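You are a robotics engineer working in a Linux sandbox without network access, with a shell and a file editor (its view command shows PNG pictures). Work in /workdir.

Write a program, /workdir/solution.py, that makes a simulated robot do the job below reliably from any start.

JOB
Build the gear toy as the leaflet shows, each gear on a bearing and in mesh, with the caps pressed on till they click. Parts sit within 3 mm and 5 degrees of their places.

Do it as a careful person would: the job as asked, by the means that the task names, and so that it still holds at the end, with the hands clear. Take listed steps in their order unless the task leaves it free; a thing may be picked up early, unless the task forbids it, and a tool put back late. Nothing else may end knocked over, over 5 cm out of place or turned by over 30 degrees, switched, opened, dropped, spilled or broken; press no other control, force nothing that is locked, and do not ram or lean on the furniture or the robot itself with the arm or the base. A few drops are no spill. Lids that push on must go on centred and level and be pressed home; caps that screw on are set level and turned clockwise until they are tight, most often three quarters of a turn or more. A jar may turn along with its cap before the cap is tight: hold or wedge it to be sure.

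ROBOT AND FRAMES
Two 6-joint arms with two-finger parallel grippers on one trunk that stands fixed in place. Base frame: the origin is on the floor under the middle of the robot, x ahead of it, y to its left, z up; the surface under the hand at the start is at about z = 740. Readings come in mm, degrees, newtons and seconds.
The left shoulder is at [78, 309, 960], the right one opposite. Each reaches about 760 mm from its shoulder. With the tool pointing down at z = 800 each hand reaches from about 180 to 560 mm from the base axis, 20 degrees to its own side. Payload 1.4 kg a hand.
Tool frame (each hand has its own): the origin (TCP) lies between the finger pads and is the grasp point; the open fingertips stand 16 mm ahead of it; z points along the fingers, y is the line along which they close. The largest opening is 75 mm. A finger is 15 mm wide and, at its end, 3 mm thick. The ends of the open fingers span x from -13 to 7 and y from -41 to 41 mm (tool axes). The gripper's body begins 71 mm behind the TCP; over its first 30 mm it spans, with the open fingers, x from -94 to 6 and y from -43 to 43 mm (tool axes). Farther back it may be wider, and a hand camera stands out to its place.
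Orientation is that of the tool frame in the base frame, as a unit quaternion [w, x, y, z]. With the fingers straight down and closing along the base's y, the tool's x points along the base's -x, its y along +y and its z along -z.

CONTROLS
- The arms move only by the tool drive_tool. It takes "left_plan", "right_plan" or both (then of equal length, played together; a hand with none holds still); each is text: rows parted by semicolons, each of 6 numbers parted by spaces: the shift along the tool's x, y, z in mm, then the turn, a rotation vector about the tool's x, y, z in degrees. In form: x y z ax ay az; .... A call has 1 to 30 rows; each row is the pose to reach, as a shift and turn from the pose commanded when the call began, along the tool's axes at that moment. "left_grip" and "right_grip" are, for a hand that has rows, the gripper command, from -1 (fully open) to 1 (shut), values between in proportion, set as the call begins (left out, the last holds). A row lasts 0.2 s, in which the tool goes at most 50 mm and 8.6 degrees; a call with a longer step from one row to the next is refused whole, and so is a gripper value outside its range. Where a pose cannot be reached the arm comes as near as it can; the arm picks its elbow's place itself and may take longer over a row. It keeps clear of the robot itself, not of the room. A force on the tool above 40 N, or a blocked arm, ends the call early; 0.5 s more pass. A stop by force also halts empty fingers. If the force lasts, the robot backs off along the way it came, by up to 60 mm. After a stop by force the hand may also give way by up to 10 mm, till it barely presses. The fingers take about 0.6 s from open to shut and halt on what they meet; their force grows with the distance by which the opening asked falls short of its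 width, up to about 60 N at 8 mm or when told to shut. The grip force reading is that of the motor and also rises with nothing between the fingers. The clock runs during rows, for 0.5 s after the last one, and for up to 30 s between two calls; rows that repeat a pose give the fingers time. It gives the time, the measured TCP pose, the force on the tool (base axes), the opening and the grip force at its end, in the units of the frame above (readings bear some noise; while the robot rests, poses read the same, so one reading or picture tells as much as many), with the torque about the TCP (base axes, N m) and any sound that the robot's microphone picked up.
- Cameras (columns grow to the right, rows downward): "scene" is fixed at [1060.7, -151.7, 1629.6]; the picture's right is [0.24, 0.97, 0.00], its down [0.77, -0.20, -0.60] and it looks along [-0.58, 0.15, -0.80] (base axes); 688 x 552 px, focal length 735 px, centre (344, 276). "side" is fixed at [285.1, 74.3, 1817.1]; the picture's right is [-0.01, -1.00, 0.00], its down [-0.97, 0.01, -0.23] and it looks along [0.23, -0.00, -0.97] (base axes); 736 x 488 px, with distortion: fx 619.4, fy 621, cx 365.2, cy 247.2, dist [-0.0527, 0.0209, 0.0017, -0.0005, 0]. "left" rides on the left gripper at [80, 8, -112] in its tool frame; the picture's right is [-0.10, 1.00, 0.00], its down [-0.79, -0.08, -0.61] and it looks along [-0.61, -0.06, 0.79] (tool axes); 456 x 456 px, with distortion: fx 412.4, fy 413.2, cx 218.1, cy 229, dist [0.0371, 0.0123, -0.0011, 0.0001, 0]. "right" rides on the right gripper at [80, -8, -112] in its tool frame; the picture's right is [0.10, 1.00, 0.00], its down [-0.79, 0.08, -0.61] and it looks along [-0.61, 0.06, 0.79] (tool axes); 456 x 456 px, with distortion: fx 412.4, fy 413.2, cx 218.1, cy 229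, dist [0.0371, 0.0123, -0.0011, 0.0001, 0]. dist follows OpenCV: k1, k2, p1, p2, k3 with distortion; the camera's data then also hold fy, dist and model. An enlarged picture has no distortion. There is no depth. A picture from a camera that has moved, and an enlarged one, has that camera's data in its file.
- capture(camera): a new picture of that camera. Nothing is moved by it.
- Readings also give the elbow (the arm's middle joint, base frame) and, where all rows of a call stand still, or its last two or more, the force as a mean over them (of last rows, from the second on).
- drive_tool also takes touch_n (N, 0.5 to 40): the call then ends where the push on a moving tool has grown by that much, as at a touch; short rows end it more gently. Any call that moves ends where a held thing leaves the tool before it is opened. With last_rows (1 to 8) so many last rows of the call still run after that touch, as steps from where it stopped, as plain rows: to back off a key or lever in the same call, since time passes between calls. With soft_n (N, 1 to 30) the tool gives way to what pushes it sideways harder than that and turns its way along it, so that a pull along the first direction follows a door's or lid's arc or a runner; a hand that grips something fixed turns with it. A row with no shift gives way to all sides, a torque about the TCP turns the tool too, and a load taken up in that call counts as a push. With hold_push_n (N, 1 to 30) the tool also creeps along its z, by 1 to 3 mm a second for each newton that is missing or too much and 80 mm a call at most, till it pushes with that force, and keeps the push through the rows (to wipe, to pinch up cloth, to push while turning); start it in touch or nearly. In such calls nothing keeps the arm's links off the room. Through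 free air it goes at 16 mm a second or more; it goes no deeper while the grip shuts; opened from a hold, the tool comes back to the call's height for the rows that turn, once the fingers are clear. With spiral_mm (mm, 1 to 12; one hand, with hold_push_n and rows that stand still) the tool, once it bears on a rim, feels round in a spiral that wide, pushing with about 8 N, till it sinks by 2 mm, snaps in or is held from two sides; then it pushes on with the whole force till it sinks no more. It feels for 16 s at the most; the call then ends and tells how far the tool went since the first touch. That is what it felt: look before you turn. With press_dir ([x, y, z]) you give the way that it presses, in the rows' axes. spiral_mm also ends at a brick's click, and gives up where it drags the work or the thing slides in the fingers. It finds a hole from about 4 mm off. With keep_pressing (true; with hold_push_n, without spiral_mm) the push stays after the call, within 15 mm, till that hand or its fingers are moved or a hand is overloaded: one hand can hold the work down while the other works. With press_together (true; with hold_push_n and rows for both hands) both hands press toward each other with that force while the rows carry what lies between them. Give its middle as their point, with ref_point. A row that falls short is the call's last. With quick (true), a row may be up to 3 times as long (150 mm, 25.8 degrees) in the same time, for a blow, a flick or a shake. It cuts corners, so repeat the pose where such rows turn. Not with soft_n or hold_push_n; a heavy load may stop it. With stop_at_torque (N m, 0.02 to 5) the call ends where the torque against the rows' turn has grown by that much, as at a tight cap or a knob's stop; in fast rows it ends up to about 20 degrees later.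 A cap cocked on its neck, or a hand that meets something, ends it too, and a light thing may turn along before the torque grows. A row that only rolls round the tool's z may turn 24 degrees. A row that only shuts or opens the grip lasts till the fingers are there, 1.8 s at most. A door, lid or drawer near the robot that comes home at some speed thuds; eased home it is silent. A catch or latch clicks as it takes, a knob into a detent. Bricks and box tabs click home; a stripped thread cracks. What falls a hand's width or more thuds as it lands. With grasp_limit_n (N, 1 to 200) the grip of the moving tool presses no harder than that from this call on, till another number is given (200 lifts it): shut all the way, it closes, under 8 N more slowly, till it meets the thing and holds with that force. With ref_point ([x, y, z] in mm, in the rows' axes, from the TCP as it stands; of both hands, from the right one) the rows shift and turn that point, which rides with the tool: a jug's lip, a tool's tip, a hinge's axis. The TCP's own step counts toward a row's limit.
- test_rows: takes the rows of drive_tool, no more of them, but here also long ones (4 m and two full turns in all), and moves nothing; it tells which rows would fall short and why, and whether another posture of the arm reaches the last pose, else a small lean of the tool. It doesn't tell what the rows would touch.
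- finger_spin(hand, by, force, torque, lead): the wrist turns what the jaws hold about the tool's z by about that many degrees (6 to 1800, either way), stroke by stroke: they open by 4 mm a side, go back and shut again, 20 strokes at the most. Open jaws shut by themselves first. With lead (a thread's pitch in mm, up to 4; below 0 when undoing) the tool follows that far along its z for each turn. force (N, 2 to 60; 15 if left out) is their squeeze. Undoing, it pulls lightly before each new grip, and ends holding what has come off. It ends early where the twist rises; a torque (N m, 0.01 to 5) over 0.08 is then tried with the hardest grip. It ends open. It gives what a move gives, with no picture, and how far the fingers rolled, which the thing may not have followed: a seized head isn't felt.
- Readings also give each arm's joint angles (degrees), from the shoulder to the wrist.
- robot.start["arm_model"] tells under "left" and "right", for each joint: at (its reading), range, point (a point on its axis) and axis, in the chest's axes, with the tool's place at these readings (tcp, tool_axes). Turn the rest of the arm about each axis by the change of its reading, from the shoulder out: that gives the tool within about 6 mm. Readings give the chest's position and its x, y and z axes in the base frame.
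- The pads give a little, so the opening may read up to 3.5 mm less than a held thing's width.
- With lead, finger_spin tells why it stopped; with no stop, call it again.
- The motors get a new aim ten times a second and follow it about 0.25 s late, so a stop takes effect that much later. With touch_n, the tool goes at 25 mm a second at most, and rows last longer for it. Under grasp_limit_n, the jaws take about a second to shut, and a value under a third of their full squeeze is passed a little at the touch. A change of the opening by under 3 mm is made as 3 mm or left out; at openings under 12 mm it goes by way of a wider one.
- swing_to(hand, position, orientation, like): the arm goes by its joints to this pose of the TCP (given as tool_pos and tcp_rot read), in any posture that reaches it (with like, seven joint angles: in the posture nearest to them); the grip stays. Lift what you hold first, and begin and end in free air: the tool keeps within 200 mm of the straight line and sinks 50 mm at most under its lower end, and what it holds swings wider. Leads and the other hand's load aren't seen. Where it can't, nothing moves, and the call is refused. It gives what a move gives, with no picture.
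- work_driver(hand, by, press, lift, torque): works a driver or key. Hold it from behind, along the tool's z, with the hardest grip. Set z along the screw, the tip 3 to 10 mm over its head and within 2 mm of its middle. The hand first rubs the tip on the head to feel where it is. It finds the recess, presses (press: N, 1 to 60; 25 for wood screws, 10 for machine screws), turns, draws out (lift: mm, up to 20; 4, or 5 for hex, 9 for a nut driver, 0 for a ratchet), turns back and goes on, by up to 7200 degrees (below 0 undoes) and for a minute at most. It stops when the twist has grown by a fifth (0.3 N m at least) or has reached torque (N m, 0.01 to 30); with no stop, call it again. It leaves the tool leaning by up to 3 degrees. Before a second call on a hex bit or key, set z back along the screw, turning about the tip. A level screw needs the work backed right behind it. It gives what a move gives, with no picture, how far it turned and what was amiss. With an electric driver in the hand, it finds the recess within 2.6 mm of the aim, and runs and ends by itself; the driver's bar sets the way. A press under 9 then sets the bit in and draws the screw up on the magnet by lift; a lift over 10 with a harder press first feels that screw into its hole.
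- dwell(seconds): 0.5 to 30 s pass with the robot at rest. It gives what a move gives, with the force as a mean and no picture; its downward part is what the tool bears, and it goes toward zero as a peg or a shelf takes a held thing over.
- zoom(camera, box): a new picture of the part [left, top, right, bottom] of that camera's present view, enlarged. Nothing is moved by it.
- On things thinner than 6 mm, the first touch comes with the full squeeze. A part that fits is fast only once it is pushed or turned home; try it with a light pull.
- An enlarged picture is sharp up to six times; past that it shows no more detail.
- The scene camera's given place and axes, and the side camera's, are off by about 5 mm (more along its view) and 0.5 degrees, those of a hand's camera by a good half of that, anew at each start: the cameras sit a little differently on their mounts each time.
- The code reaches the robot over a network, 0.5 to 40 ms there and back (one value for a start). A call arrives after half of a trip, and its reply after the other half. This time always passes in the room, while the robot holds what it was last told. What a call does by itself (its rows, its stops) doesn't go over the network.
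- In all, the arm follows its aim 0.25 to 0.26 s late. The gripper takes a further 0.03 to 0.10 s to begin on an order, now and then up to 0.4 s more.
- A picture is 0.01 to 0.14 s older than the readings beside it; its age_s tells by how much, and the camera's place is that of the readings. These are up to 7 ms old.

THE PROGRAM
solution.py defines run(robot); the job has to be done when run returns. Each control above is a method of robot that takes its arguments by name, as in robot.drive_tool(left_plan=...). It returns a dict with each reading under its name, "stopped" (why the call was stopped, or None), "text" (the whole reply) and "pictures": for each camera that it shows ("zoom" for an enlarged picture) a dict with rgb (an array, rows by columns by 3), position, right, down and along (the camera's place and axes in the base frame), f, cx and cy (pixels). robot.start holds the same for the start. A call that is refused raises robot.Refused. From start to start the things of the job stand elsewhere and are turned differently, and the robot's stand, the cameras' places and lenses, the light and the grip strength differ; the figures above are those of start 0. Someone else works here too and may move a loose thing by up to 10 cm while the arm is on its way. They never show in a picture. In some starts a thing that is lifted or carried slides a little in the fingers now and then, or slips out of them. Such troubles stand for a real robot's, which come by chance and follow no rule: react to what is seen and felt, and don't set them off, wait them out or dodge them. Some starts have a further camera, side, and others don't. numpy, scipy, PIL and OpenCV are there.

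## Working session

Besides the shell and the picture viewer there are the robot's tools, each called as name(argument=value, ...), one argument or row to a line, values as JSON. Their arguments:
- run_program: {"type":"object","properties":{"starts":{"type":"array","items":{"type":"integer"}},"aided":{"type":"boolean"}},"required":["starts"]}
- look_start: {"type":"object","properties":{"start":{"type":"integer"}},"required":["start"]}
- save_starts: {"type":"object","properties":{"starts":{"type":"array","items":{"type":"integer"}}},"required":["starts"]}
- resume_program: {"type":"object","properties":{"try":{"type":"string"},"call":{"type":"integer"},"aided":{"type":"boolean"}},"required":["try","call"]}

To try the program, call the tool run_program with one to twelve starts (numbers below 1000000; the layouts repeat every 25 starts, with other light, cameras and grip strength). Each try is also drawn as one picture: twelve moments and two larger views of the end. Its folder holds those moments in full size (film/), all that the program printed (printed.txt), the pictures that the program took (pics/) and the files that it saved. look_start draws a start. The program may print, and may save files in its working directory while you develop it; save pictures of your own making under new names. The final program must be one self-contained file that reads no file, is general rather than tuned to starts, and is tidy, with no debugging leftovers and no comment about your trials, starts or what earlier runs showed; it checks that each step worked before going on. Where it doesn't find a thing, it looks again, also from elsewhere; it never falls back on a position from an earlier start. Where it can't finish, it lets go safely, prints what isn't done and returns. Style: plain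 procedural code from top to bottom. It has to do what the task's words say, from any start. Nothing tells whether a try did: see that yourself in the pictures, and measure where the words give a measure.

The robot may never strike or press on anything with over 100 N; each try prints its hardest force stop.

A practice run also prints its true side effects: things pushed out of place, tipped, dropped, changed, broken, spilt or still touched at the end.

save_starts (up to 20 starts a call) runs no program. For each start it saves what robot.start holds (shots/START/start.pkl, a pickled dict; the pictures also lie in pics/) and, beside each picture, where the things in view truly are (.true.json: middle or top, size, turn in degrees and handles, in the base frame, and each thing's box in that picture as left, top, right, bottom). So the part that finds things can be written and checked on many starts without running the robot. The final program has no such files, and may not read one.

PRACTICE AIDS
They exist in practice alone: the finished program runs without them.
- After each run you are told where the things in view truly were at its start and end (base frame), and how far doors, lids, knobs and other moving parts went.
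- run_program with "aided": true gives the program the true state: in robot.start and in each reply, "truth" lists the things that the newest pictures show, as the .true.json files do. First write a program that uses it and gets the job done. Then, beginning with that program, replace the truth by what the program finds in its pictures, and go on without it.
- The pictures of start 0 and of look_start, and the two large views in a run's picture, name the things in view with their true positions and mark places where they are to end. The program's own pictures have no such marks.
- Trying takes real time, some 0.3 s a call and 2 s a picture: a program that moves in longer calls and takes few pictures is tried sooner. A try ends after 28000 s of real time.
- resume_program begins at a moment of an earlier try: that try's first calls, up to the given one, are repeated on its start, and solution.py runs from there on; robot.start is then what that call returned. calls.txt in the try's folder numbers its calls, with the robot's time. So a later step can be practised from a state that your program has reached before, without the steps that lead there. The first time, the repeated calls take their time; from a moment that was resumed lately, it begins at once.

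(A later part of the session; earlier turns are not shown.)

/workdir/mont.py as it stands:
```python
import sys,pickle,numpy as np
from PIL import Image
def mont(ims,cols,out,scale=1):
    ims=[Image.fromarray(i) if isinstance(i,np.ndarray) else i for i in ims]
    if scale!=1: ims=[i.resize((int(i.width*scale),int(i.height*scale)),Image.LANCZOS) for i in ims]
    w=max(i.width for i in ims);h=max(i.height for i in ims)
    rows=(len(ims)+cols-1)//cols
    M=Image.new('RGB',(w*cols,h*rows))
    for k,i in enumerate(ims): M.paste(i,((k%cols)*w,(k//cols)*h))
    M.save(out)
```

```bash
cd /workdir && cat src/g_survey.py src/h_plan.py
```

```text
# ---------------------------------------------------------------- finding the mat and the loose parts

MAT_SIZE = np.array([300.0, 740.0])
LIKELY, SURE = 0.4, 0.55
HUES = np.array([357.0, 18.0, 46.0, 138.0, 220.0])


def cells(P, scale):
    """Grid cells (column, row) of points."""
    return np.int32(np.round((np.asarray(P)[..., :2] - GRID_ORIGIN)[..., ::-1] / scale))


def corners_of(size):
    return np.array([(1, 1), (-1, 1), (-1, -1), (1, -1)]) * size / 2


def find_mat(cell, views):
    """The outline of the grey mat on the warm table."""
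    votes = 0
    for view in views:
        image, valid = top_down(view, cell["table"] + MAT_THICKNESS, 2)
        red, blue = image[..., 0] + 1.0, image[..., 2] + 1.0
        warmth = (red - blue) / (red + blue)
        valid &= image.max(2) > 70
        low, high = np.percentile(warmth[valid], (15, 85))
        votes = votes + valid * np.sign(low + 0.4 * (high - low) - warmth) * (high - low > 0.06)
    votes, found = np.clip(votes, -1, 1).astype(np.float32), []
    for yaw in np.arange(-6, 6.1, 0.5):
        template = np.zeros((261, 441), np.float32)
        for grow, value in ((24, -1), (0, 1), (-24, 0.1)):
            outline = corners_of(MAT_SIZE + grow) @ euler("Z", yaw)[:2, :2].T
            cv2.fillConvexPoly(template, np.int32(np.round(16 * ((220, 130) + outline[:, ::-1] / 2))), value, shift=4)
        _, score, _, (col, row) = cv2.minMaxLoc(cv2.filter2D(votes, -1, template, borderType=cv2.BORDER_CONSTANT))
        found.append((score, yaw, row, col))
    _, yaw, row, col = max(found)
    cell["mat"] = pose(np.r_[GRID_ORIGIN + (2 * row, 2 * col), cell["table"] + MAT_THICKNESS], euler("Z", yaw))


def colour_classes(rgb):
    """For each pixel the number of the toy colour nearest in hue, or -1 where it is pale or dark."""
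    hue, saturation, value = np.moveaxis(cv2.cvtColor(np.float32(rgb) / 255, cv2.COLOR_RGB2HSV), -1, 0)
    miss = np.abs(wrap(hue[..., None] - HUES))
    return np.where((saturation > 0.52) & (value > 0.15) & (miss.min(-1) < 30), miss.argmin(-1), -1)


def floor_at(cell, P):
    inside = (np.abs(apply(inv(cell["mat"]), P)[..., :2]) < MAT_SIZE / 2).all(-1)
    return cell["table"] + MAT_THICKNESS * inside


def toy_blockers(cell, grow):
    return [(toy_shape(cell["fitted"]), cell["base"], grow)]


def blockers_near(cell, P):
    """The toy and the loose parts that could hide something at P."""
    loose = [(dict(solids=other["bulk"]), other["T"], 0.5) for other in cell["loose"] if other["radius"] + 6 < norm((other["T"][:3, 3] - P)[:2]) < 130]
    return loose + (toy_blockers(cell, 1.0) if norm(cell["base"][:3, 3] - P) < 280 else [])


def roundness(image, radius):
    """For each cell: the share of a circle round it along which the image has an edge."""
    field = edge_field(dict(rgb=image, fields={}), 0.9)
    size = norm(field, axis=2, keepdims=True) + 1e-6
    field = field / size * squash(size)
    u, v = np.meshgrid(*[np.arange(-14.0, 15.0)] * 2)
    ring, angle = np.exp(-(np.hypot(u, v) - radius) ** 2), 2 * np.arctan2(v, u)
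    return sum(cv2.filter2D(field[..., k], -1, np.float32(ring * wave(angle) / ring.sum())) for k, wave in enumerate((np.cos, np.sin)))


def spots(cell, view):
    """Places where something coloured or round shows, each with the kinds of part that it could be."""
    level = cell["table"] + 18
    image, valid = top_down(dict(view, blockers=view["blockers"] + toy_blockers(cell, 2.0)), level, 1)
    nearest = distance_transform_edt(~valid[::3, ::3], return_distances=False, return_indices=True)
    ground = cv2.medianBlur(image[::3, ::3][nearest[0], nearest[1]], 41).repeat(3, 0).repeat(3, 1)
    lab, ground = (cv2.cvtColor(np.float32(a) / 255, cv2.COLOR_RGB2Lab) for a in (cv2.blur(image, (3, 3)), ground))
    classes, found = np.where(valid & (norm(lab - ground, axis=2) > 18), colour_classes(image), -1), []
    for k, colour in enumerate(COLOURS):
        mask = cv2.morphologyEx(np.uint8(classes == k), cv2.MORPH_CLOSE, np.ones((3, 3), np.uint8))
        _, _, stats, middles = cv2.connectedComponentsWithStats(cv2.morphologyEx(mask, cv2.MORPH_OPEN, np.ones((5, 5), np.uint8)))
        for area, (col, row) in zip(stats[1:, cv2.CC_STAT_AREA], middles[1:]):
            names = [colour + " gear"] * int(area > 1100) + [colour + " spacer"] * int(k > 0 and area < 1700) + ["bearing"] * int(k == 4 and area < 400)
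            if names and 70 < area < 6000:
                found.append((area, row, col, names))
    score = np.maximum(roundness(image, 8.5), roundness(image, 10.5)) * valid
    for row, col in zip(*np.nonzero((score > 0.66) & (score == cv2.dilate(score, np.ones((21, 21), np.uint8))))):
        found.append((score[row, col], row, col, ["cap", "bearing"]))
    found = [(np.r_[GRID_ORIGIN + (row, col), level], names) for _, row, col, names in sorted(found, key=lambda f: -f[0])]
    return [(P, names) for P, names in found if apply(inv(cell["mat"]), P)[0] < MAT_SIZE[0] / 2 + 40]


def half_height(kind, axis):
    """How far a part whose axis points this way reaches below its middle."""
    rise = np.abs(axis[..., 2])
    return kind["height"] / 2 * rise + kind["radius"] * np.sqrt(np.maximum(1 - rise ** 2, 0))


def peg_under(cell, kind, P, axis):
    """The bearings come on pegs, which hold them so many mm above the mat."""
    on_peg = cell["pegs"] is None or any(norm((P - peg)[:2]) < 12 for peg in cell["pegs"])
    return 8.0 * (kind["sort"] == "bearing" and abs(axis[2]) > 0.9 and on_peg)


def resting_height(cell, kind, P, R):
    """The height of the middle of a part that rests at P, turned by R. A tilted gear leans on the mat's edge."""
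    tilted = kind["sort"] == "gear" and abs(R[2, 2]) < 0.996
    return (cell["table"] if tilted else floor_at(cell, P)) + half_height(kind, R[:, 2]) + peg_under(cell, kind, P, R[:, 2])


def on_floor(cell, view, kind, P, R):
    """The pose on the line of sight through P at which a part that is turned by R rests on the mat or the table."""
    P = on_level(view, P, cell["table"] + MAT_THICKNESS / 2 + half_height(kind, R[:, 2]))
    return pose(on_level(view, P, resting_height(cell, kind, P, R)), R)


def settled(cell, kind, T):
    return pose((*T[:2, 3], resting_height(cell, kind, T[:3, 3], T[:3, :3])), T[:3, :3])


def likeness(view, kind, T, others):
    """How well the colours where the part would show agree with its kind and its way up, 0 to 1."""
    def sample(radius, z):
        P = apply(T, euler("Z", np.arange(0, 360, 20)) @ (radius, 0, z))
        P = P[in_sight(view, P, others)]
        return lookup(view["rgb"], project(view, P)[None]) if len(P) else np.zeros((1, 1, 3), np.uint8)

    end = np.sign((view["T"][:3, 3] - T[:3, 3]) @ T[:3, 2]) * kind["height"] / 2
    if kind["sort"] == "bearing":
        seal = sample(7.4, end).astype(float)
        return np.mean(seal[..., 2] > 1.25 * seal[..., 0] + 5) * np.mean(colour_classes(sample(10, end)) < 0)
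    if kind["sort"] == "cap":
        face, middle = sample(5.8, end).astype(float), sample(1.5, end).astype(float)
        pale = np.mean((face.min(2) > 0.72 * face.max(2)) & (face.max(2) > 0.4 * np.percentile(view["rgb"].max(2), 80)))
        return pale * (1.0 if (middle.mean() < 0.8 * face.mean()) == (end < 0) else 0.7)
    rings = [(21, -5), (23, -9)] if kind["sort"] == "gear" else [(6, end), (6, 0), (6, -end)]
    return np.mean(np.concatenate([colour_classes(sample(*ring))[0] for ring in rings]) == COLOURS.index(kind["colour"]))


def turn_gear(view, kind, T, sigma, others):
    """Of the turns at which a gear's wheel looks the same, the one at which its pinion or handle fits too."""
    turns = T @ pose(R=euler("Z", np.arange(22 if kind["crank"] else 11) * WHEEL_PITCH))
    T = max(turns, key=lambda T: edge_score(view, T, visible_edges(view, kind["shape"], T, others)))
    return refine([view], kind["shape"], T, T, sigma, others, (4, 3, 2.5, 2))


def fit_loose(cell, view, kind, P, others):
    """The best of the ways in which a part of this kind could rest near P: (merit, pose)."""
    ways = [([np.eye(3)], (10, 10, 4, 3, 3, 0.1))]
    if kind["sort"] == "gear":
        tilts = [np.eye(3)]
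        if np.ptp(floor_at(cell, P + euler("Z", np.arange(0, 360, 45)) @ (45, 0, 0))):
            tilts += [cell["mat"][:3, :3] @ turn(v) for v in ((13, 0, 0), (-13, 0, 0), (0, 13, 0), (0, -13, 0))]
        ways = [(tilt @ euler("Z", np.arange(4) * WHEEL_PITCH / 4), (10, 10, 5, 6, 6, 6)) for tilt in tilts]
    elif kind["sort"] == "spacer" or (kind["sort"] == "bearing" and not peg_under(cell, kind, P, UP)):
        ways += [(euler("ZY", np.arange(0, 180, 12), 90), (10, 10, 4, 5, 5, 10))]
    elif kind["sort"] == "cap":
        ways += [([euler("X", 180)], ways[0][1]), (euler("ZY", np.arange(0, 360, 20), 90), (10, 10, 4, 5, 5, 10))]
    fits = []
    for turns, sigma in ways:
        shape = WHEEL_SHAPE if kind["sort"] == "gear" else kind["shape"]
        T = search(view, shape, [on_floor(cell, view, kind, P, R) for R in turns], 10 + kind["radius"] / 2, sigma, others, 2 + len(turns) // 6)[0]
        T = on_floor(cell, view, kind, T[:3, 3], T[:3, :3])
        T, score, _ = refine([view], shape, T, T, sigma, others, (5, 3, 2.5, 2))
        if kind["sort"] == "gear":
            T, score, _ = turn_gear(view, kind, T, sigma, others)
        shown = len(visible_edges(view, shape, T, others)) / max(len(visible_edges(dict(view, blockers=[]), shape, T)), 1)
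        fits.append((score * likeness(view, kind, T, others) * min(1.0, shown / 0.7), T))
    return max(fits, key=lambda fit: fit[0])


def identify(cell, view, P, names):
    others = blockers_near(cell, P)
    (merit, T), name = max(((fit_loose(cell, view, KINDS[name], P, others), name) for name in names), key=lambda fit: fit[0][0])
    return dict(KINDS[name], T=settled(cell, KINDS[name], T), merit=merit)


def take_stock(cell, arm):
    """Adds to the list of loose parts those that the hand's camera sees from where it is."""
    view = picture(arm)
    eye = view["T"][:3, 3]
    for P, names in spots(cell, view):
        behind = (eye + 1.2 * (P - eye))[None]
        if any(hidden(dict(solids=part["bulk"]), part["T"], 3.0, behind, eye)[0] for part in cell["loose"] if part["merit"] > SURE):
            continue
        part = identify(cell, picture(arm, P, 50 if "gear" in names[0] else 38), P, names)
        rivals = [other for other in cell["loose"] if norm(other["T"][:3, 3] - part["T"][:3, 3]) < 15 or (part["colour"] and other["name"] == part["name"])]
        used = part["colour"] and any(other["name"] == part["name"] for other in cell["fitted"])
        if not used and part["merit"] > max([LIKELY] + [other["merit"] for other in rivals]):
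            cell["loose"] = [other for other in cell["loose"] if not any(other is rival for rival in rivals)] + [part]


def lookouts(cell, x, ys):
    """Arms and poses from which the camera looks over the table, starting at the given places."""
    found = []
    for y in ys:
        arm = cell["arms"]["left" if y > 0 else "right"]
        poses = pose((x, y, cell["table"] + 250), facing(0, np.arange(5, 40, 5)))
        found += [(arm, T) for T in poses[reach_margin(arm, poses) > 6][:1]]
    return found


def missing(cell):
    counts = [(name, (5 if not kind["colour"] else 1) - sum(part["name"] == name for part in cell["fitted"] + cell["loose"])) for name, kind in KINDS.items()]
    return [name for name, count in counts if count > 0]


def find_ground(cell):
    """Finds the mat in pictures from both hands."""
    views = []
    for arm, T in lookouts(cell, 320, (-100, -400, 100, 400)):
        take_over(cell, arm)
        swing(arm, T)
        views.append(picture(arm))
    find_mat(cell, views)


def survey(cell, near=None):
    """Looks over the table till all parts are known, first round the point near if one is given."""
    places = lookouts(cell, 320, (-420, -250, -80, 80, 250, 420)) + lookouts(cell, 230, (335, 165, -165, -335))
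    places += lookouts(cell, 400, (-500, -335, -165, -1, 165, 335, 500))
    if near is not None:
        places.sort(key=lambda place: norm(place[1][:2, 3] + (140, 0) - near[:2]))
    for count, (arm, T) in enumerate(places):
        if not missing(cell) and (near is not None or count >= 6):
            break
        take_over(cell, arm)
        travel(cell, arm, T, 75.0)
        take_stock(cell, arm)


# ---------------------------------------------------------------- choosing poses that are in reach and clear of things

MARGINS = (2.5, 7.0, 14.0)
TRUNK = ((185.0, 890.0), (135.0, 1040.0))
PAD = np.array([0.0, 0.0, 10.0])
FINGERTIPS = box((-6, 7), (-1, 1), (16,))
YAWS, PITCHES = (a.ravel() for a in np.meshgrid(np.arange(-150.0, 151.0, 7.5), np.arange(-40.0, 66.0, 2.5)))
ORIENTATIONS = facing(YAWS, PITCHES)


def height_maps(cell, without=None, toy=True):
    """The heights of all that stands on the table, once for each of the margins that are added round things."""
    pieces = [apply(cell["mat"], np.c_[corners_of(MAT_SIZE), np.zeros(4)])]
    if toy:
        pieces += [apply(cell["base"], np.c_[PLATE, np.full(len(PLATE), COLLAR_TOP)])] + bulk_points(BASE_SHAPE["solids"], cell["base"])
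        pieces += [piece for part in cell["fitted"] if part is not without for piece in bulk_points(part["bulk"], cell["base"] @ part["seat"])]
    pieces += [piece for part in cell["loose"] if part is not without for piece in bulk_points(part["bulk"], part["T"])]
    pegs = [P for P in cell["pegs"] or () if without is None or norm(P[:2] - without["T"][:2, 3]) > 12]
    pieces += [piece for P in pegs for piece in bulk_points([(0, 0, 6, -12, 5)], pose(P))]
    maps = np.full((len(MARGINS), *GRID_SIZE), cell["table"], np.float32)
    x, y = np.ogrid[:GRID_SIZE[0], :GRID_SIZE[1]]
    behind_mat = (x + GRID_ORIGIN[0] - cell["mat"][0, 3]) * cell["mat"][0, 0] + (y + GRID_ORIGIN[1] - cell["mat"][1, 3]) * cell["mat"][1, 0] - MAT_SIZE[0] / 2
    for heights, margin in zip(maps, MARGINS):
        for piece in sorted(pieces, key=lambda piece: piece[:, 2].max()):
            outline, top = cv2.convexHull(cells(piece, 1)), float(piece[:, 2].max())
            cv2.fillConvexPoly(heights, outline, top)
            cv2.polylines(heights, [outline], True, top, int(2 * margin))
        np.maximum(heights, cell["table"] + 1.7 * (behind_mat - 40 + 2 * margin), out=heights, casting="unsafe")
        for edge, top in TRUNK:
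            heights[:int(edge + margin - GRID_ORIGIN[0])] = top
    return maps


def clearance(maps, poses, points, wobble=0.03):
    """For each map and each pose, how far the lowest of the points stays above the map."""
    P = apply(poses, points)
    col, row = np.moveaxis(np.clip(cells(P, 1), 0, np.array(GRID_SIZE[::-1]) - 1), -1, 0)
    return (P[..., 2] - wobble * np.maximum(norm(points - PAD, axis=1) - 25, 0) - maps[:, row, col]).min(-1)


def rate(arm, maps, poses, width, rise=50.0, spare=0.0):
    """What speaks against each tool pose: little reach to spare, a twisted wrist, things near the hand."""
    margin = np.minimum(reach_margin(arm, poses), reach_margin(arm, shifted(poses, rise * UP)))
    q = inverse(arm, poses)[0]
    cost = np.where(margin > 3 + spare, 25 / np.maximum(margin, 3) + (q[:, 4] / 45) ** 2 + (q[:, 5] / 90) ** 2 + ((q[:, 1:4].sum(1) - 80) / 30) ** 2, np.inf)
    near = np.argsort(cost)[:min(400, np.isfinite(cost).sum())]
    gaps, total = clearance(maps, poses[near], hand_points(width), 0.03 + 0.008 * spare), np.full(len(poses), np.inf)
    total[near] = cost[near] + np.where(gaps[0] < 0.3, np.inf, 4.0 * (gaps[1] < 0) + 1.0 * (gaps[2] < 0))
    return total


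def tip_drop(R):
    """How far the fingertips reach below the pads' middle."""
    return -((FINGERTIPS - PAD) @ np.swapaxes(R, -1, -2))[..., 2].min(-1)


def attitude(T):
    """0 for a part that stands upright, 90 for one that lies, 180 for one that is upside down."""
    return 90 * int(np.round(lean(T) / 90))


def grasps(cell, part):
    """Tool poses that take the part, with the opening to come in with and a cost for each."""
    centre, axis = part["T"][:3, 3], part["T"][:3, 2]
    floor = centre[2] - half_height(part, axis) - peg_under(cell, part, centre, axis)
    if attitude(part["T"]) == 90:
        skew = np.abs(wrap(YAWS - heading(axis), 180))
        for chosen, width, cost in ((skew < 26, part["grip"], (skew / 12) ** 2), (skew > 74, part["height"], 6 + ((90 - skew) / 7) ** 2)):
            R = ORIENTATIONS[chosen]
            yield pose(centre + UP * np.maximum(floor + 2 + tip_drop(R) - centre[2], 0)[:, None] - R @ PAD, R), width, cost[chosen]
    else:
        up = axis * np.sign(axis[2])
        tilt = turn_between(UP, up) if abs(axis[2]) < 0.997 else np.eye(3)
        chosen = PITCHES % 5 == 0
        R = ORIENTATIONS[chosen]
        rise = max(part["height"] / 2 - part["depth"], floor + 2 - centre[2]) + tip_drop(R)
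        poses, cost = pose(centre + up * rise[:, None] - tilt @ R @ PAD, tilt @ R), np.zeros(len(R))
        if part["sort"] == "gear":
            spin = YAWS[chosen] - heading(tilt.T @ part["T"][:3, 0])
            cost = np.where(np.abs(wrap(spin, 180)) < 35, np.abs(wrap(spin, 180)) / 35, np.inf) if part["crank"] else (wrap(spin, PINION_PITCH) / 6) ** 2
        yield poses, part["grip"], cost


def in_hand(part, tool, width):
    """The pose in the tool frame that the part takes when the fingers shut on it."""
    G = inv(tool) @ part["T"]
    axis = unit(G[:3, 2] * ((1, 0, 1) if width == part["grip"] else (0, 1, 0)))
    return pose(G[:3, 3] * (1, 0, 1), turn_between(G[:3, 2], axis) @ G[:3, :3])


def upright_ways(part):
    return (0, 180) if part["sort"] in ("spacer", "bearing") else (0,)


def tip_height(T):
    return T[..., 2, 3] + T[..., 2, :3] @ PAD - tip_drop(T[..., :3, :3])


def lift_off_plate(cell, T):
    """How much higher than T the tool has to stay to keep its fingers off the toy's plate."""
    return np.maximum(cell["base"][2, 3] + COLLAR_TOP + 1.5 - tip_height(T), 0)


def axle_settings(cell, part, G, seat):
    """Tool poses that hold the part, gripped as G says, on its seat; with a cost for each."""
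    target = cell["base"] @ seat
    spins = np.arange(22) * WHEEL_PITCH if part["sort"] == "gear" else np.arange(0, 360, 7.5)
    poses = np.concatenate([target @ pose(R=euler("ZY", spins, way)) @ inv(G) for way in upright_ways(part)])
    lift = lift_off_plate(cell, poses)
    return shifted(poses, lift[:, None] * UP), lift / 3 + ((170 - lean(poses)) / 15) ** 2


def free_spots(cell, maps, arm, part):
    """Level places with room round them, in easy reach of the arm and as near to the toy as can be."""
    P = np.array([(x, y, 0.0) for x in range(320, 521, 20) for y in range(-400, 401, 20)])
    P[:, 2] = floor_at(cell, P)
    ring = np.concatenate([euler("Z", np.arange(0, 360, 20)) @ (r, 0, 0) for r in np.linspace(0, part["radius"] + 30, 5)])
    col, row = np.moveaxis(cells(P[:, None] + ring, 1), -1, 0)
    level = np.abs(maps[1, row, col] - P[:, 2:]).max(1) < 1
    radius = norm((P - arm["foot"])[:, :2], axis=1)
    P = P[level & (radius < 520) & (P[:, 1] * arm["side"] > -60)]
    chosen = []
    for spot in sorted(P, key=lambda spot: abs(spot[1] - cell["base"][1, 3])):
        if all(norm(spot - other) > 55 for other in chosen):
            chosen.append(spot)
    return np.array(chosen).reshape(-1, 3)


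def table_settings(cell, maps, arm, part, G, ways):
    """Tool poses that set the part, gripped as G says, down on a free spot in one of the given attitudes."""
    axes = ORIENTATIONS @ G[:3, 2]
    tilt = np.min([np.abs(np.degrees(np.arccos(np.clip(axes[:, 2], -1, 1))) - way) for way in ways], 0)
    chosen = (tilt < 11) & (YAWS % 15 == 0) & ((tilt < 1.3) | (PITCHES % 5 == 0))
    R, axes, tilt = ORIENTATIONS[chosen], axes[chosen], tilt[chosen]
    middle = UP * (half_height(part, axes) + 0.5)[:, None]
    lift = np.maximum(1.5 - (middle + R @ (PAD - G[:3, 3]))[:, 2] + tip_drop(R), 0)
    spots = free_spots(cell, maps, arm, part)[:, None]
    poses = pose(spots + middle + lift[:, None] * UP - R @ G[:3, 3], R).reshape(-1, 4, 4)
    cost = ((tilt / 4) ** 2 + lift / 2 + np.abs(spots[..., 1] - cell["base"][1, 3]) / 200).ravel()
    if ways == (90,):
        landed = poses @ G
        flips = [pose(landed[:, :3, 3] - R @ PAD + 4 * UP, R) for yaw in (heading(landed[:, :3, 2]) + way for way in upright_ways(part))
                 for R in (facing(yaw, -30), facing(yaw + 180, 47))]
        cost += np.where(np.max([reach_margin(arm, flip) for flip in flips], 0) > 8, 0, np.inf)
    return poses, cost


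def best_setting(cell, maps, arm, part, G, width, goal, spare=0.0):
    """The best tool pose for letting the part go, and its cost. The goal is a seat on the toy or attitudes on the table."""
    poses, cost = table_settings(cell, maps, arm, part, G, goal) if isinstance(goal, tuple) else axle_settings(cell, part, G, goal)
    poses, cost = poses[np.isfinite(cost)], cost[np.isfinite(cost)]
    if not len(poses):
        return None, np.inf
    rise = 30.0 if isinstance(goal, tuple) else 65.0 + part["height"] * (part["sort"] == "spacer")
    cost = cost + rate(arm, maps, poses, width + 8, rise, spare)
    return poses[cost.argmin()], cost.min()


def best_move(cell, maps, part, goal):
    """(cost, arm, grasp, width) of the best way to bring the part to the goal with one grip."""
    best = (np.inf, None, None, None)
    for arm in cell["arms"].values():
        for poses, width, cost in grasps(cell, part):
            poses, cost = poses[np.isfinite(cost)], cost[np.isfinite(cost)]
            cost, tried = cost + rate(arm, maps, poses, opening(part, width)), []
            for k in np.argsort(cost):
                G = in_hand(part, poses[k], width)
                if cost[k] >= best[0]:
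                    break
                if all(G[:3, 2] @ axis < 0.9995 for axis in tried):
                    tried.append(G[:3, 2])
                    total = cost[k] + best_setting(cell, maps, arm, part, G, width, goal, 4.0)[1]
                    best = min(best, (total, arm, poses[k], width), key=lambda move: move[0])
    return best


def opening(part, width):
    return width + (20 if attitude(part["T"]) == 90 else 12)


def plan_move(cell, part, seat):
    """The next move for a part: onto its seat if one grip will do, else to a better place or attitude on the table."""
    maps, now = height_maps(cell, part), attitude(part["T"])
    if now in upright_ways(part):
        goals = [(seat, 0), (upright_ways(part), 4 + 12 * part.get("moves", 0))]
    elif now == 90:
        goals = [(seat, 0), (upright_ways(part), 2), ((90,), 30)]
    else:
        goals = [((90,), 0), ((180,), 30)]
    best = (np.inf,)
    for goal, extra in goals:
        if best[0] > extra:
            cost, *move = best_move(cell, maps, part, goal)
            best = min(best, (cost + extra, *move, goal), key=lambda move: move[0])
    if best[0] == np.inf:
        raise Trouble("the %s is out of reach" % part["name"])
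    return best[1:]


def travel(cell, arm, T, width=None):
    """Lifts the hand, crosses over as low as is safe and comes down at T; the fingers take the given opening on the way."""
    maps, points = height_maps(cell)[2:], hand_points(max(arm["width"], width or 0))
    if arm["held"]:
        points = np.concatenate([points, *bulk_points(arm["held"]["bulk"], arm["held"]["G"])])
    ends = np.array([arm["tool"], T])
    for level in np.arange(ends[:, 2, 3].min(), cell["table"] + 290, 12):
        q = inverse(arm, as_read(arm, shifted(ends, np.maximum(level - ends[:, 2, 3:], 0) * UP)))[0]
        aims = forward(arm, np.linspace(*bent(arm, q, 20), 81))
        if clearance(maps, truly(arm, aims), points).min() > 20:
            break
    steps = offset(aims[1:], aims[:-1])
    rows = np.cumsum(np.maximum(norm(steps[:, :3], axis=1) / 32, norm(steps[:, 3:], axis=1) / 6))
    if norm(offset(aims[0], arm["read"])[:3]) > 4:
        move(arm, truly(arm, aims[0]), 100)
    crossing = aims[1:][np.r_[np.diff(rows // 1) > 0, True]]
    move(arm, truly(arm, crossing), 220, **(grip_option(arm, width) if width else {}))
    if norm(offset(arm["tool"], T)[:3]) > 4:
        move(arm, T, 100, 6.0)
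```

```bash
cd /workdir && cat src/i_handle.py src/j_thread.py src/k_base.py src/l_job.py
```

```text
# ---------------------------------------------------------------- taking parts and setting them down

def forget(cell, part):
    cell["loose"] = [other for other in cell["loose"] if other is not part]


def close_up(arm, part, T, margin=14.0):
    return picture(arm, T[:3, 3], np.hypot(part["radius"], part["height"] / 2) + margin)


def held_pose(arm):
    return arm["tool"] @ arm["held"]["G"]


def held_blockers(arm):
    return [(dict(solids=arm["held"]["bulk"]), held_pose(arm), 1.5)] if arm["held"] else []


def see_held(arm):
    """Looks how the held part sits between the fingers, where it may have slid or tilted. Returns the picture."""
    part = arm["held"]
    view = close_up(arm, part, held_pose(arm))
    local = dict(view, T=arm["mount"], blockers=[(hand_shape(view["width"]), np.eye(4), 0.5)])
    G, shape, sigma = part["G"], part["shape"], (2.5, 1.5, 2.5, 3, 4, 3)
    spun = G @ pose(R=euler("Z", np.arange(-8, 9, 4) if part["sort"] == "gear" else np.zeros(1)))
    fits = [refine([local], shape, G, G, sigma, widths=(7, 5, 3, 2.5, 2)), search(local, shape, spun, 8, sigma)]
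    if max(fit[1] for fit in fits) < 0.55:
        tilted = [nudged(T, (0, 0, 0, 0, tilt, 0)) for T in spun for tilt in range(-45, 46, 10)]
        fits.append(search(local, shape, tilted, 12, sigma, tries=6))
    G, score, _ = max(fits, key=lambda fit: fit[1])
    if part["sort"] == "gear":
        G, score, _ = turn_gear(local, part, G, sigma, ())
    if score < 0.33 or arm["width"] < part["width"] - 4:
        raise Trouble("the %s is not seen in the hand" % part["name"])
    part["G"] = G
    return view


def shut_on(arm, part, T, width):
    """Closes the fingers on the part at T, gently first so that it centres itself. False if they hold something else."""
    G = in_hand(dict(part, T=T), arm["tool"], width)
    set_fingers(arm, 0, grasp_limit_n=22)
    if not width - 5 < arm["width"] < width + 2.5:
        return False
    set_fingers(arm, 0, grasp_limit_n=200)
    arm["held"], part["G"], part["width"] = part, G, arm["width"]
    return True


def let_go(arm, width, rise):
    set_fingers(arm, width)
    arm["held"] = None
    move(arm, shifted(arm["tool"], rise * UP), 70)


def pick(cell, arm, part, grasp, width):
    """Takes the part. False if it turns out to lie elsewhere or otherwise, so that the plan has to be made anew."""
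    planned, P = part["T"], part["T"][:3, 3]
    take_over(cell, arm)
    over = P[2] + half_height(part, planned[:3, 2]) - tip_height(grasp)
    travel(cell, arm, shifted(grasp, (over + 14) * UP), opening(part, width))
    merit, T = fit_loose(cell, close_up(arm, part, planned, 22), part, P, blockers_near(cell, P))
    if merit < LIKELY:
        forget(cell, part)
        survey(cell, P)
        return False
    part["T"] = settled(cell, part, T)
    alike = (T[:3, :3] * planned[:3, :3]).sum(0)
    turned = (abs(alike[2]) if len(upright_ways(part)) > 1 else alike[2]) < 0.99 or (part.get("crank") and alike[0] < 0.97)
    if turned or norm((T[:3, 3] - P)[:2]) > 9:
        return False
    grasp = shifted(grasp, T[:3, 3] - P)
    move(arm, shifted(grasp, (over + 5) * UP), 40, 3.0)
    move(arm, grasp, 40, 1.6)
    forget(cell, part)
    if not shut_on(arm, part, T, width):
        let_go(arm, opening(part, width), 45)
        survey(cell, P)
        return False
    move(arm, shifted(arm["tool"], 25 * UP), 50)
    see_held(arm)
    return True


def set_down(cell, arm, ways):
    """Sets the held part down on a free spot, if possible in one of the given attitudes, and looks how it came to rest."""
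    part, maps = arm["held"], height_maps(cell)
    T, cost = best_setting(cell, maps, arm, part, part["G"], part["width"], ways)
    if cost == np.inf and part["sort"] != "gear":
        T, cost = best_setting(cell, maps, arm, part, part["G"], part["width"], (0, 90, 180))
    if cost == np.inf:
        raise Trouble("there is no place for the %s" % part["name"])
    travel(cell, arm, shifted(T, 15 * UP))
    move(arm, T, 30, 2.5)
    T = held_pose(arm)
    let_go(arm, part["width"] + 14, 30)
    found = identify(cell, close_up(arm, part, T, 25), T[:3, 3], [part["name"]])
    if found["merit"] > LIKELY:
        cell["loose"].append(dict(found, moves=part.get("moves", 0) + 1))
    else:
        survey(cell, T[:3, 3])


# ---------------------------------------------------------------- putting parts on the axles

PUSH_LIMIT = 33.0
STIFFNESS, FLEX = 2.1, 0.16


def seat_of(cell, name, axle):
    """Where a part belongs, in the frame of the base. A gear is turned so that it meshes with the one before."""
    kind, spin = KINDS[name], 0.0
    bottom = COLLAR_TOP + {"spacer": 0, "bearing": STEP * axle, "gear": STEP * axle + 2, "cap": STEP * axle + 28.5}[kind["sort"]]
    if kind["sort"] == "gear" and axle:
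        before = next(part for part in cell["fitted"] if part["name"] == COLOURS[axle - 1] + " gear")
        line = heading(AXLES[axle] - AXLES[axle - 1])
        spin = line + 180 + WHEEL_PITCH / 2 - wrap(heading(before["seat"][:3, 0]) - line, PINION_PITCH) * WHEEL_PITCH / PINION_PITCH
    return pose((*AXLES[axle, :2], bottom + kind["height"] / 2), euler("Z", spin))


def see_toy(cell, views, reach, others=()):
    """Fits the base, with all that is on it, in the pictures."""
    shape, sigma = toy_shape(cell["fitted"]), (4, 4, 3, 1, 1, 2)
    T = search(views[0], shape, [cell["base"]], reach, sigma, others, 2)[0]
    T, score, _ = refine(views, shape, T, T, sigma, others, (7, 5, 3, 2.5, 2))
    if score < 0.4:
        raise Trouble("the base is not where it was")
    cell["base"] = T


def holding_at(cell, arm, seat, rise):
    """The tool pose, turned as little as can be, that holds the part so many mm above its seat."""
    part, target = arm["held"], cell["base"] @ shifted(seat, rise * UP)
    R = held_pose(arm)[:3, :3]
    R = turn_between(R[:, 2], target[:3, 2] * np.sign(R[2, 2])) @ R
    if part["sort"] == "gear":
        R = R @ euler("Z", wrap(heading(R.T @ target[:3, 0]), WHEEL_PITCH))
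    return pose(target[:3, 3], R) @ inv(part["G"])


def sight(cell, arm, seat, reach=6):
    """Looks at the held part and the toy together. Returns where the part's lower end is, from its seat's."""
    see_toy(cell, [picture(arm), see_held(arm)], reach, held_blockers(arm))
    T = inv(cell["base"]) @ held_pose(arm)
    if 12 < lean(T) < 168:
        raise Trouble("the %s has tilted in the hand" % arm["held"]["name"])
    return T[:3, 3] - seat[:3, 3] + (UP - T[:3, 2] * np.sign(T[2, 2])) * arm["held"]["height"] / 2


def start_on_axle(cell, arm, axle, seat):
    """Lines the held part up with the axle and lowers it till the tip is in its bore. Returns its height above the seat."""
    part = arm["held"]
    to_tip = AXLES[axle, 2] - (seat[2, 3] - part["height"] / 2) - 5 * (part["sort"] == "gear")
    for _ in range(10):
        move(arm, holding_at(cell, arm, seat, to_tip + 9), 50, 3.0)
        move(arm, holding_at(cell, arm, seat, to_tip + 3), 40, 2.0)
        if norm(sight(cell, arm, seat)[:2]) < 1.3:
            arm["idle_force"], base = arm["force"], cell["base"]
            drive(arm, [aim_for(arm, holding_at(cell, arm, seat, to_tip - 7))], 20)
            miss = sight(cell, arm, seat)
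            cell["base"] = base
            if norm(miss[:2]) < 2.5 and miss[2] < to_tip - (1.5 if part["sort"] == "bearing" else 4):
                return miss[2]
    raise Trouble("the %s does not go onto its axle" % part["name"])


def press(cell, arm, seat, rise):
    """Pushes the held part down its axle in steps, giving way sideways, and takes the load off again.

    Spacers and gears slide, and a gear is twisted where teeth meet. A bearing takes a firm push, a cap one that makes it
    click. Returns how far above the seat the part is felt to be."""
    sort, twists = arm["held"]["sort"], [-5, 10, -10, 5]

    def height():
        return arm["tool"][2, 3] + FLEX * max(arm["force"][2] - arm["idle_force"][2], 0)

    seated = height() - rise
    for _ in range(30):
        push, rise = arm["force"] - arm["idle_force"], height() - seated
        home = arm["clicked"] if sort == "cap" else rise < 2 and push[2] > 26 if sort == "bearing" else rise < 0.5 or (rise < 3 and push[2] > 5)
        if home or norm(arm["force"]) > PUSH_LIMIT:
            break
        if sort == "gear" and push[2] > 6 and twists:
            pivot = pose(held_pose(arm)[:3, 3])
            drive(arm, [pivot @ pose(R=euler("Z", twists.pop())) @ inv(pivot) @ arm["aim"]], 20)
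            continue
        step = min({"cap": 4, "bearing": 9}.get(sort, min(rise + 1.5, 8)), (PUSH_LIMIT + 4 - norm(arm["force"])) / STIFFNESS)
        if drive(arm, [shifted(arm["aim"], 0.4 * (push[2] > 10) * push * (1, 1, 0) - step * UP)], 25)["stopped"]:
            break
    rise = height() - seated
    if arm["force"][2] - arm["idle_force"][2] > 4:
        drive(arm, [shifted(as_read(arm, holding_at(cell, arm, seat, rise - 1)), arm["trim"])], 30)
    return rise


def find_on_axle(cell, arm, part, seat, rise):
    """Looks for the part on its axle, between the seat and where it was let go. Returns its pose in the base's frame."""
    for _ in range(3):
        middle = cell["base"] @ shifted(seat, max(rise, 0) / 2 * UP)
        views = [picture(arm), close_up(arm, part, middle, 14 + max(rise, 0) / 2)]
        try:
            see_toy(cell, views, 10, [(dict(solids=part["bulk"]), middle, 1.5 + max(rise, 0) / 2)])
        except Trouble:
            find_toy(cell, arm)
            continue
        others, sigma = toy_blockers(cell, 0.0), (0.4, 0.4, 3, 1, 1, 5)
        spins = np.arange(4) * WHEEL_PITCH / 4 if part["sort"] == "gear" else [0]
        guesses = [cell["base"] @ seat @ pose((0, 0, z), euler("Z", spin)) for z in np.arange(0, max(rise, 0) + 8, 2.5) for spin in spins]
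        T, score, _ = max((refine(views[1:], part["shape"], T, T, sigma, others) for T in guesses), key=lambda fit: fit[1])
        if part["sort"] == "gear":
            T, score, _ = turn_gear(views[1], part, T, sigma, others)
        found, eye = (apply(inv(cell["base"]), P) - seat[:3, 3] for P in (T[:3, 3], views[1]["T"][:3, 3]))
        found -= eye * (found[:2] @ eye[:2]) / (eye[:2] @ eye[:2])
        if score > 0.35 and likeness(views[1], part, T, others) > 0.4 and norm(found[:2]) < 2:
            return pose(seat[:3, 3] + found[2] * UP, euler("Z", heading((inv(cell["base"]) @ T)[:3, 0])))
        move(arm, shifted(arm["tool"], 15 * UP), 70)
    raise Trouble("the %s is not on its axle" % part["name"])


def thread(cell, arm, axle, seat):
    """Brings the held part over the axle, puts it on its seat and sees that it sits; if not, takes it again and presses on."""
    part = arm["held"]
    T, cost = best_setting(cell, height_maps(cell), arm, part, part["G"], part["width"], seat)
    if cost == np.inf:
        return set_down(cell, arm, upright_ways(part))
    over_toy = cell["base"][2, 3] + AXLES[-1, 2] + 20 - (T @ part["G"])[2, 3] + part["height"] / 2
    travel(cell, arm, shifted(T, over_toy * UP))
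    sight(cell, arm, seat, 14)
    arm["clicked"] = False
    rise = start_on_axle(cell, arm, axle, seat)
    for retries in (3, 2, 1, 0):
        rise = press(cell, arm, seat, rise)
        grasp = inv(cell["base"]) @ holding_at(cell, arm, seat, 0)
        let_go(arm, part["width"] + 9, 24)
        found = find_on_axle(cell, arm, part, seat, rise)
        rise = found[2, 3] - seat[2, 3]
        home = rise < 1.6 and (arm["clicked"] or part["sort"] != "cap")
        if home or not retries:
            break
        grasp = cell["base"] @ grasp
        grasp = shifted(grasp, (rise + lift_off_plate(cell, grasp)) * UP)
        try:
            travel_down(arm, grasp)
        except Trouble:
            break
        arm["idle_force"] = arm["force"]
        if not shut_on(arm, part, cell["base"] @ found, part["grip"]):
            let_go(arm, part["width"] + 9, 24)
            break
    cell["fitted"].append(dict(part, seat=pose(seat[:3, 3], found[:3, :3]), home=home))


def travel_down(arm, T):
    move(arm, shifted(T, 20 * UP), 60, 3.0)
    move(arm, T, 40, 2.0)


# ---------------------------------------------------------------- finding the base again and drawing it nearer

def find_toy(cell, arm):
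    """Looks from above for the base, which may have been shifted or turned."""
    start, shape = cell["base"], toy_shape(cell["fitted"])
    guesses = start @ pose(R=euler("Z", np.arange(-40, 41, 5)))
    for back, aside in ((130, 40), (190, 90), (80, 120), (150, -20)):
        poses = pose((max(start[0, 3] - back, 260), start[1, 3] + arm["side"] * aside, cell["table"] + 240), facing(0, np.arange(5, 50, 5)))
        travel(cell, arm, poses[np.argmax(reach_margin(arm, poses) > 6)])
        view = picture(arm)
        fits = [fit_base_from_afar(view, near, reach, shape, held_blockers(arm)) for near, reach in (([start], 12), (guesses, 120))]
        T, score, _ = max(fits, key=lambda fit: fit[1])
        if score > 0.45 and lean(T) < 10:
            cell["base"] = pose(np.r_[T[:2, 3], cell["table"] + MAT_THICKNESS], euler("Z", heading(T[:3, 0])))
            return
    raise Trouble("the base is not to be seen")


def base_place(cell):
    """The handiest pose on the mat to which the base can slide without touching anything."""
    start = cell["base"]
    places = np.array([(x, y, start[2, 3]) for x in range(440, 601, 10) for y in range(-120, 121, 10)])
    far = np.max([norm((places - arm["foot"])[:, :2], axis=1) for arm in cell["arms"].values()], 0)
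    rim = np.concatenate([np.linspace(p, q, 20) for p, q in zip(PLATE, np.roll(PLATE, 1, 0))])
    rim = np.c_[rim, np.full(len(rim), 1.0)]
    maps = height_maps(cell, toy=False)[2:]
    for P in places[np.argsort(far + 0.5 * places[:, 0])]:
        way = pose(np.linspace(start[:3, 3], P, 12)[2:], start[:3, :3])
        if clearance(maps, way, rim).min() > -5 and floor_at(cell, apply(way[-1], rim * 1.1)).min() > cell["table"]:
            return way[-1]
    return start


def slide_base(cell, axle, shift):
    """Takes the base by an axle and slides that axle along the mat."""
    maps, loose, best = height_maps(cell), height_maps(cell, toy=False), (np.inf,)
    tip = apply(cell["base"], AXLES[axle])
    col, row = cells(tip, 1)
    maps[:, row - 21:row + 22, col - 21:col + 22] = cell["base"][2, 3] + COLLAR_TOP
    for arm in cell["arms"].values():
        for depth in (45, 35, 25, 15):
            poses = pose(tip - depth * UP - ORIENTATIONS @ PAD, ORIENTATIONS)
            cost = rate(arm, maps, poses, 24) + rate(arm, loose, shifted(poses, shift), 24) - depth / 10
            best = min(best, (cost.min(), arm, poses[cost.argmin()], depth), key=lambda move: move[0])
    if best[0] == np.inf:
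        return
    _, arm, grasp, depth = best
    take_over(cell, arm)
    grasp = inv(cell["base"]) @ grasp
    travel(cell, arm, shifted(cell["base"] @ grasp, (depth + 25) * UP), 24)
    see_toy(cell, [picture(arm)], 15)
    move(arm, shifted(cell["base"] @ grasp, (depth + 8) * UP), 50, 2.0)
    move(arm, cell["base"] @ grasp, 50, 2.0)
    set_fingers(arm, 0, grasp_limit_n=40)
    start = arm["read"]
    for _ in range(2 if arm["width"] > 4 else 0):
        drive(arm, [shifted(arm["aim"], shift - (arm["read"] - start)[:3, 3] * (1, 1, 0))], 40)
    cell["base"] = shifted(cell["base"], (arm["read"] - start)[:3, 3] * (1, 1, 0))
    drive(arm, [arm["read"]], 40)
    let_go(arm, 24, depth + 25)
    find_toy(cell, arm)


def draw_base(cell):
    """Slides the base to where both arms work on it with ease: by its middle first, then by an end that is out of line."""
    goal = base_place(cell)
    for axles in ((2,), (0, 4), (0, 4), (0, 4)):
        shifts = (apply(goal, AXLES) - apply(cell["base"], AXLES)) * (1, 1, 0)
        axle = max(axles, key=lambda axle: norm(shifts[axle]))
        if norm(shifts[axle]) > 18:
            slide_base(cell, axle, shifts[axle])


# ---------------------------------------------------------------- the job

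STEPS = ([(colour + " spacer", axle) for axle, colour in enumerate(COLOURS) if axle] + [("bearing", axle) for axle in range(5)]
         + [(colour + " gear", axle) for axle, colour in enumerate(COLOURS)] + [("cap", axle) for axle in range(5)])


def recover(cell):
    """After a mishap: lifts the hand, finds the base, sets down what is still held and looks for what was lost."""
    arm = max(cell["arms"].values(), key=lambda arm: norm((arm["tool"] - parking(cell, arm))[:3, 3]))
    rest(arm)
    arm["trim"], P = np.zeros(3), arm["tool"][:3, 3]
    if arm["held"] and arm["width"] < arm["held"]["width"] - 4:
        arm["held"] = None
    if not arm["held"]:
        set_fingers(arm, max(arm["width"], 20))
    drive(arm, [shifted(arm["read"], np.clip(cell["table"] + 200 - P[2], 0, 50) * UP)], 60)
    find_toy(cell, arm)
    if arm["held"]:
        set_down(cell, arm, upright_ways(arm["held"]))
    survey(cell, P)


def persist(cell, step, tries):
    """Repeats a step till it reports success, putting things right after each mishap."""
    trouble = None
    for _ in range(tries):
        try:
            if trouble:
                recover(cell)
            trouble = None
            if step():
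                return
        except Trouble as mishap:
            trouble = mishap
            print("Trying again:", trouble)
    raise trouble or Trouble("the tries are used up")


def advance(cell, name, axle):
    """Makes the next move with a part of this name. True once it is on its axle."""
    if name not in [part["name"] for part in cell["loose"]]:
        survey(cell)
    parts = [part for part in cell["loose"] if part["name"] == name]
    if not parts:
        raise Trouble("no %s is to be found" % name)
    part = min(parts, key=lambda part: (attitude(part["T"]), norm(part["T"][:3, 3] - cell["base"][:3, 3])))
    seat, count = seat_of(cell, name, axle), len(cell["fitted"])
    arm, grasp, width, goal = plan_move(cell, part, seat)
    if pick(cell, arm, part, grasp, width):
        if goal is seat:
            thread(cell, arm, axle, seat)
        else:
            set_down(cell, arm, goal)
    return len(cell["fitted"]) > count


def clear_hands(cell):
    for arm in cell["arms"].values():
        if arm["held"]:
            set_down(cell, arm, upright_ways(arm["held"]))
        travel(cell, arm, parking(cell, arm), 75.0)
    return True


def run(robot):
    cell = dict(arms={hand: set_up_arm(robot, hand) for hand in HANDS}, table=740.0, loose=[], fitted=[], pegs=None)
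    try:
        calibrate(cell)
        find_ground(cell)
        persist(cell, lambda: survey(cell) or True, 3)
        cell["pegs"] = [part["T"][:3, 3] for part in cell["loose"] if part["sort"] == "bearing"]
        persist(cell, lambda: draw_base(cell) or True, 4)
        for name, axle in STEPS:
            persist(cell, lambda: advance(cell, name, axle), 14)
    except Trouble as trouble:
        print("Stopped:", trouble)
    try:
        if "mat" in cell:
            persist(cell, lambda: clear_hands(cell), 3)
    except Trouble as trouble:
        print("The hands are not clear:", trouble)
    done = [part["home"] for part in cell["fitted"]] + [False] * len(STEPS)
    undone = ["%s on axle %d" % (name, axle + 1) for (name, axle), home in zip(STEPS, done) if not home]
    print("Not done: " + ", ".join(undone) if undone else "The gear toy is built.")
```

```bash
cd /workdir && cat devlib.py full.py build.sh show.py
```

```text
# development helpers, exec'd after the sources
import builtins,os,pickle,time,sys,traceback,copy
np.set_printoptions(precision=1,suppress=True,linewidth=190)
def draw(view,shape,T,others=(),im=None,col=(255,0,255),k=1.0):
    if im is None: im=cv2.resize(view['rgb'],None,fx=k,fy=k,interpolation=cv2.INTER_CUBIC)
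    e=visible_edges(view,shape,T,others)
    for u in project(view,apply(T,e[:,:3])): cv2.circle(im,tuple(np.round((u+.5)*k-.5).astype(int).tolist()),1 if k>1.3 else 0,col,-1)
    return im
def slim(view): return {k:v for k,v in view.items() if k not in('fields','coarse','blockers')}
def fat(view): return dict(view,fields={},blockers=[(hand_shape(view['width']),view['tool'],0.5)])
LOG=[None];CALLS=[0];SIMT=[0.];T0=time.time();NPIC=[0];LAST=[None]
def log(*a):
    if LOG[0] is None: LOG[0]=open('log.txt','w')
    builtins.print(f'[{CALLS[0]} {SIMT[0]:.0f}s p{NPIC[0]}]',*[round(float(x),2) if isinstance(x,(float,np.floating)) else x for x in a],file=LOG[0],flush=True)
class Spy:
    def __init__(s,r): s.r=r;s.start=r.start;s.Refused=r.Refused
    def __getattr__(s,n):
        f=getattr(s.r,n)
        def g(**k):
            CALLS[0]+=1;r=f(**k);SIMT[0]=r.get('t',SIMT[0]);NPIC[0]+=n=='zoom'
            if r.get('stopped'): log('STOPPED',r['stopped'])
            extra=[l for l in r['text'].split('\n') if any(w in l.lower() for w in ('sound','heard','click','thud','short','slip'))]
            if extra: log('TEXT',extra)
            LAST[0]=r
            return r
        return g
def bare(cell):
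    c=dict(cell);c['arms']={h:{k:v for k,v in a.items() if k!='robot'} for h,a in cell['arms'].items()};return c
def checkpoint(cell,name):
    pickle.dump((bare(cell),CALLS[0]),open(f'cp_{name}.pkl','wb'));log('CHECKPOINT',name,f'real {time.time()-T0:.0f}')
def restore(robot,path):
    cell,CALLS[0]=pickle.load(open(path,'rb'))
    for a in cell['arms'].values(): a['robot']=robot;a['trim']=a['trim'][:3]*0
    for l in ('loose','fitted'):
        for p in cell[l]: p.update(KINDS[p['name']])
    return cell
def wrap_fn(name,after):
    f=globals()[name]
    def g(*a,**k):
        t=time.process_time();r=f(*a,**k);after(r,time.process_time()-t,*a,**k);return r
    globals()[name]=g
def tool_txt(T): return f'{T[:3,3]} yaw {heading(np.cross(T[:3,1],UP)):.0f} pitch {np.degrees(np.arctan2(T[:3,2]@unit(np.cross(T[:3,1],UP)),-T[2,2])):.0f}'
def part_txt(p): return f"{p['name']} {p['T'][:3,3]} lean {lean(p['T']):.0f} m {p['merit']:.2f}"
def hooks():
    os.makedirs('v',exist_ok=True)
    def keep(r,t,arm,*a):
        r['n']=NPIC[0];pickle.dump(dict(slim(r),hand=arm['hand'],mount=arm['mount'],rgb=cv2.imencode('.jpg',r['rgb'],[1,97])[1]),open(f'v/{NPIC[0]}.pkl','wb'))
    wrap_fn('picture',keep)
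    wrap_fn('identify',lambda r,t,cell,view,P,names:log(' identify',P,names,'->',part_txt(r),f'cpu {t:.1f}'))
    wrap_fn('survey',lambda r,t,cell,*a:log('SURVEY missing',missing(cell),*['\n    '+part_txt(p) for p in cell['loose']]))
    wrap_fn('plan_move',lambda r,t,cell,part,seat:log('PLAN',part_txt(part),r[0]['hand'],tool_txt(r[1]),'goal',r[3] if isinstance(r[3],tuple) else 'seat',f'cpu {t:.1f}'))
    wrap_fn('pick',lambda r,t,cell,arm,part,*a:log(' picked',r,part_txt(part),'w',arm['width'],'G',part.get('G',np.eye(4))[:3,3]))
    def rec(kind,cell,arm,part,T,seat): RECS.append(dict(kind=kind,n=(NPIC[0]-1,NPIC[0]),base=cell['base'],T=T,name=part['name'],seat=seat,fitted=[(p['name'],p['seat']) for p in cell['fitted']]));pickle.dump(RECS,open('recs.pkl','wb'))
    SC={}
    wrap_fn('refine',lambda r,t,views,shape,*a,**k:SC.__setitem__('toy' if 'hulls' in shape else 'part',max(r[1],0 if 'hulls' in shape else SC.get('part',0))))
    def sc(): s='sc %.2f %.2f'%(SC.get('toy',0),SC.get('part',0));SC.clear();return s
    def sighted(r,t,cell,arm,seat,*a):
        log('  sight',r,'tilt %.0f'%min(lean(inv(cell['base'])@held_pose(arm)),180-lean(inv(cell['base'])@held_pose(arm))),'F',arm['force'],'G',arm['held']['G'][:3,3],sc());rec('sight',cell,arm,arm['held'],held_pose(arm),seat)
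    wrap_fn('sight',sighted)
    wrap_fn('fit_loose',lambda r,t,cell,view,kind,*a:'T' in kind and log('  look',r[0],'from plan',r[1][:3,3]-kind['T'][:3,3],'lean %.0f'%lean(r[1]),sc()[:0]))
    def seated(r,t,cell,arm,part,seat,rise):
        log(' SEAT',part['name'],'rise',r[2,3]-seat[2,3],'felt',rise,'spin %.1f'%wrap(heading(r[:3,0])-heading(seat[:3,0]),WHEEL_PITCH),sc(),'base',cell['base'][:3,3],'%.0f'%heading(cell['base'][:3,0]));rec('seat',cell,arm,part,cell['base']@r,seat)
    wrap_fn('find_on_axle',seated)
    f=press
    def pressing(cell,arm,seat,rise):
        TRACE[:]=[arm];r=f(cell,arm,seat,rise);log('  press',rise,'->',r,'Fz',*TRACE[1:],'end',arm['force']);TRACE[:]=[];return r
    globals()['press']=pressing
    wrap_fn('drive',lambda r,t,arm,*a,**k:TRACE and TRACE.append(int(arm['force'][2])))
    wrap_fn('find_toy',lambda r,t,cell,arm:log('TOY',cell['base'][:3,3],heading(cell['base'][:3,0]),sc()))
    wrap_fn('base_place',lambda r,t,cell:log('BASE',cell['base'][:3,3],heading(cell['base'][:3,0]),'goal',r[:3,3],'mat',cell['mat'][:3,3]))
    wrap_fn('calibrate',lambda r,t,cell:log('CAL',*[a['error'] for a in cell['arms'].values()],cell['table']))
    wrap_fn('thread',lambda r,t,cell,*a:checkpoint(cell,str(len(cell['fitted']))))
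    g=Trouble.__init__
    def made(s,*a): g(s,*a);log('TROUBLE',*a,'at',' > '.join(f.name for f in traceback.extract_stack()[:-1] if f.name not in('g','<lambda>','persist','run','<module>','pressing'))[-70:])
    Trouble.__init__=made
RECS=[];TRACE=[]
def load_view(run,n):
    v=pickle.load(open(f'/workdir/runs/{run}/v/{n}.pkl','rb'));v['rgb']=cv2.imdecode(v['rgb'],1);return fat(v)

def trace():
    e=sys.exc_info();return 'EXC '+repr(e[1])+' at '+' > '.join(f'{f.name}:{f.lineno}' for f in traceback.extract_tb(e[2]) if f.name!='g')
real_run=run
def run(robot):
    robot=Spy(robot);hooks();said=[]
    globals()['print']=lambda *a:(said.append(' '.join(map(str,a))),log('PRINT',*a))
    try: real_run(robot)
    except Exception: log(trace());said.append(trace())
    log('END real %.0f'%(time.time()-T0));del globals()['print'];print(len(said)-1,said[-1][:200])
#!/bin/sh
cd /workdir && cat src/*.py "$@" > solution.py && python3 -c "import solution"
import sys
from solution import *
from mont import mont
run=sys.argv[1];ims=[]
for n in sys.argv[2:]:
    im=load_view(run,n)['rgb'];im=cv2.resize(im,(400,400),interpolation=cv2.INTER_AREA);cv2.putText(im,n,(4,16),0,.6,(255,0,255),2);ims.append(im)
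mont(ims,min(4,len(ims)),'m1.png')
```

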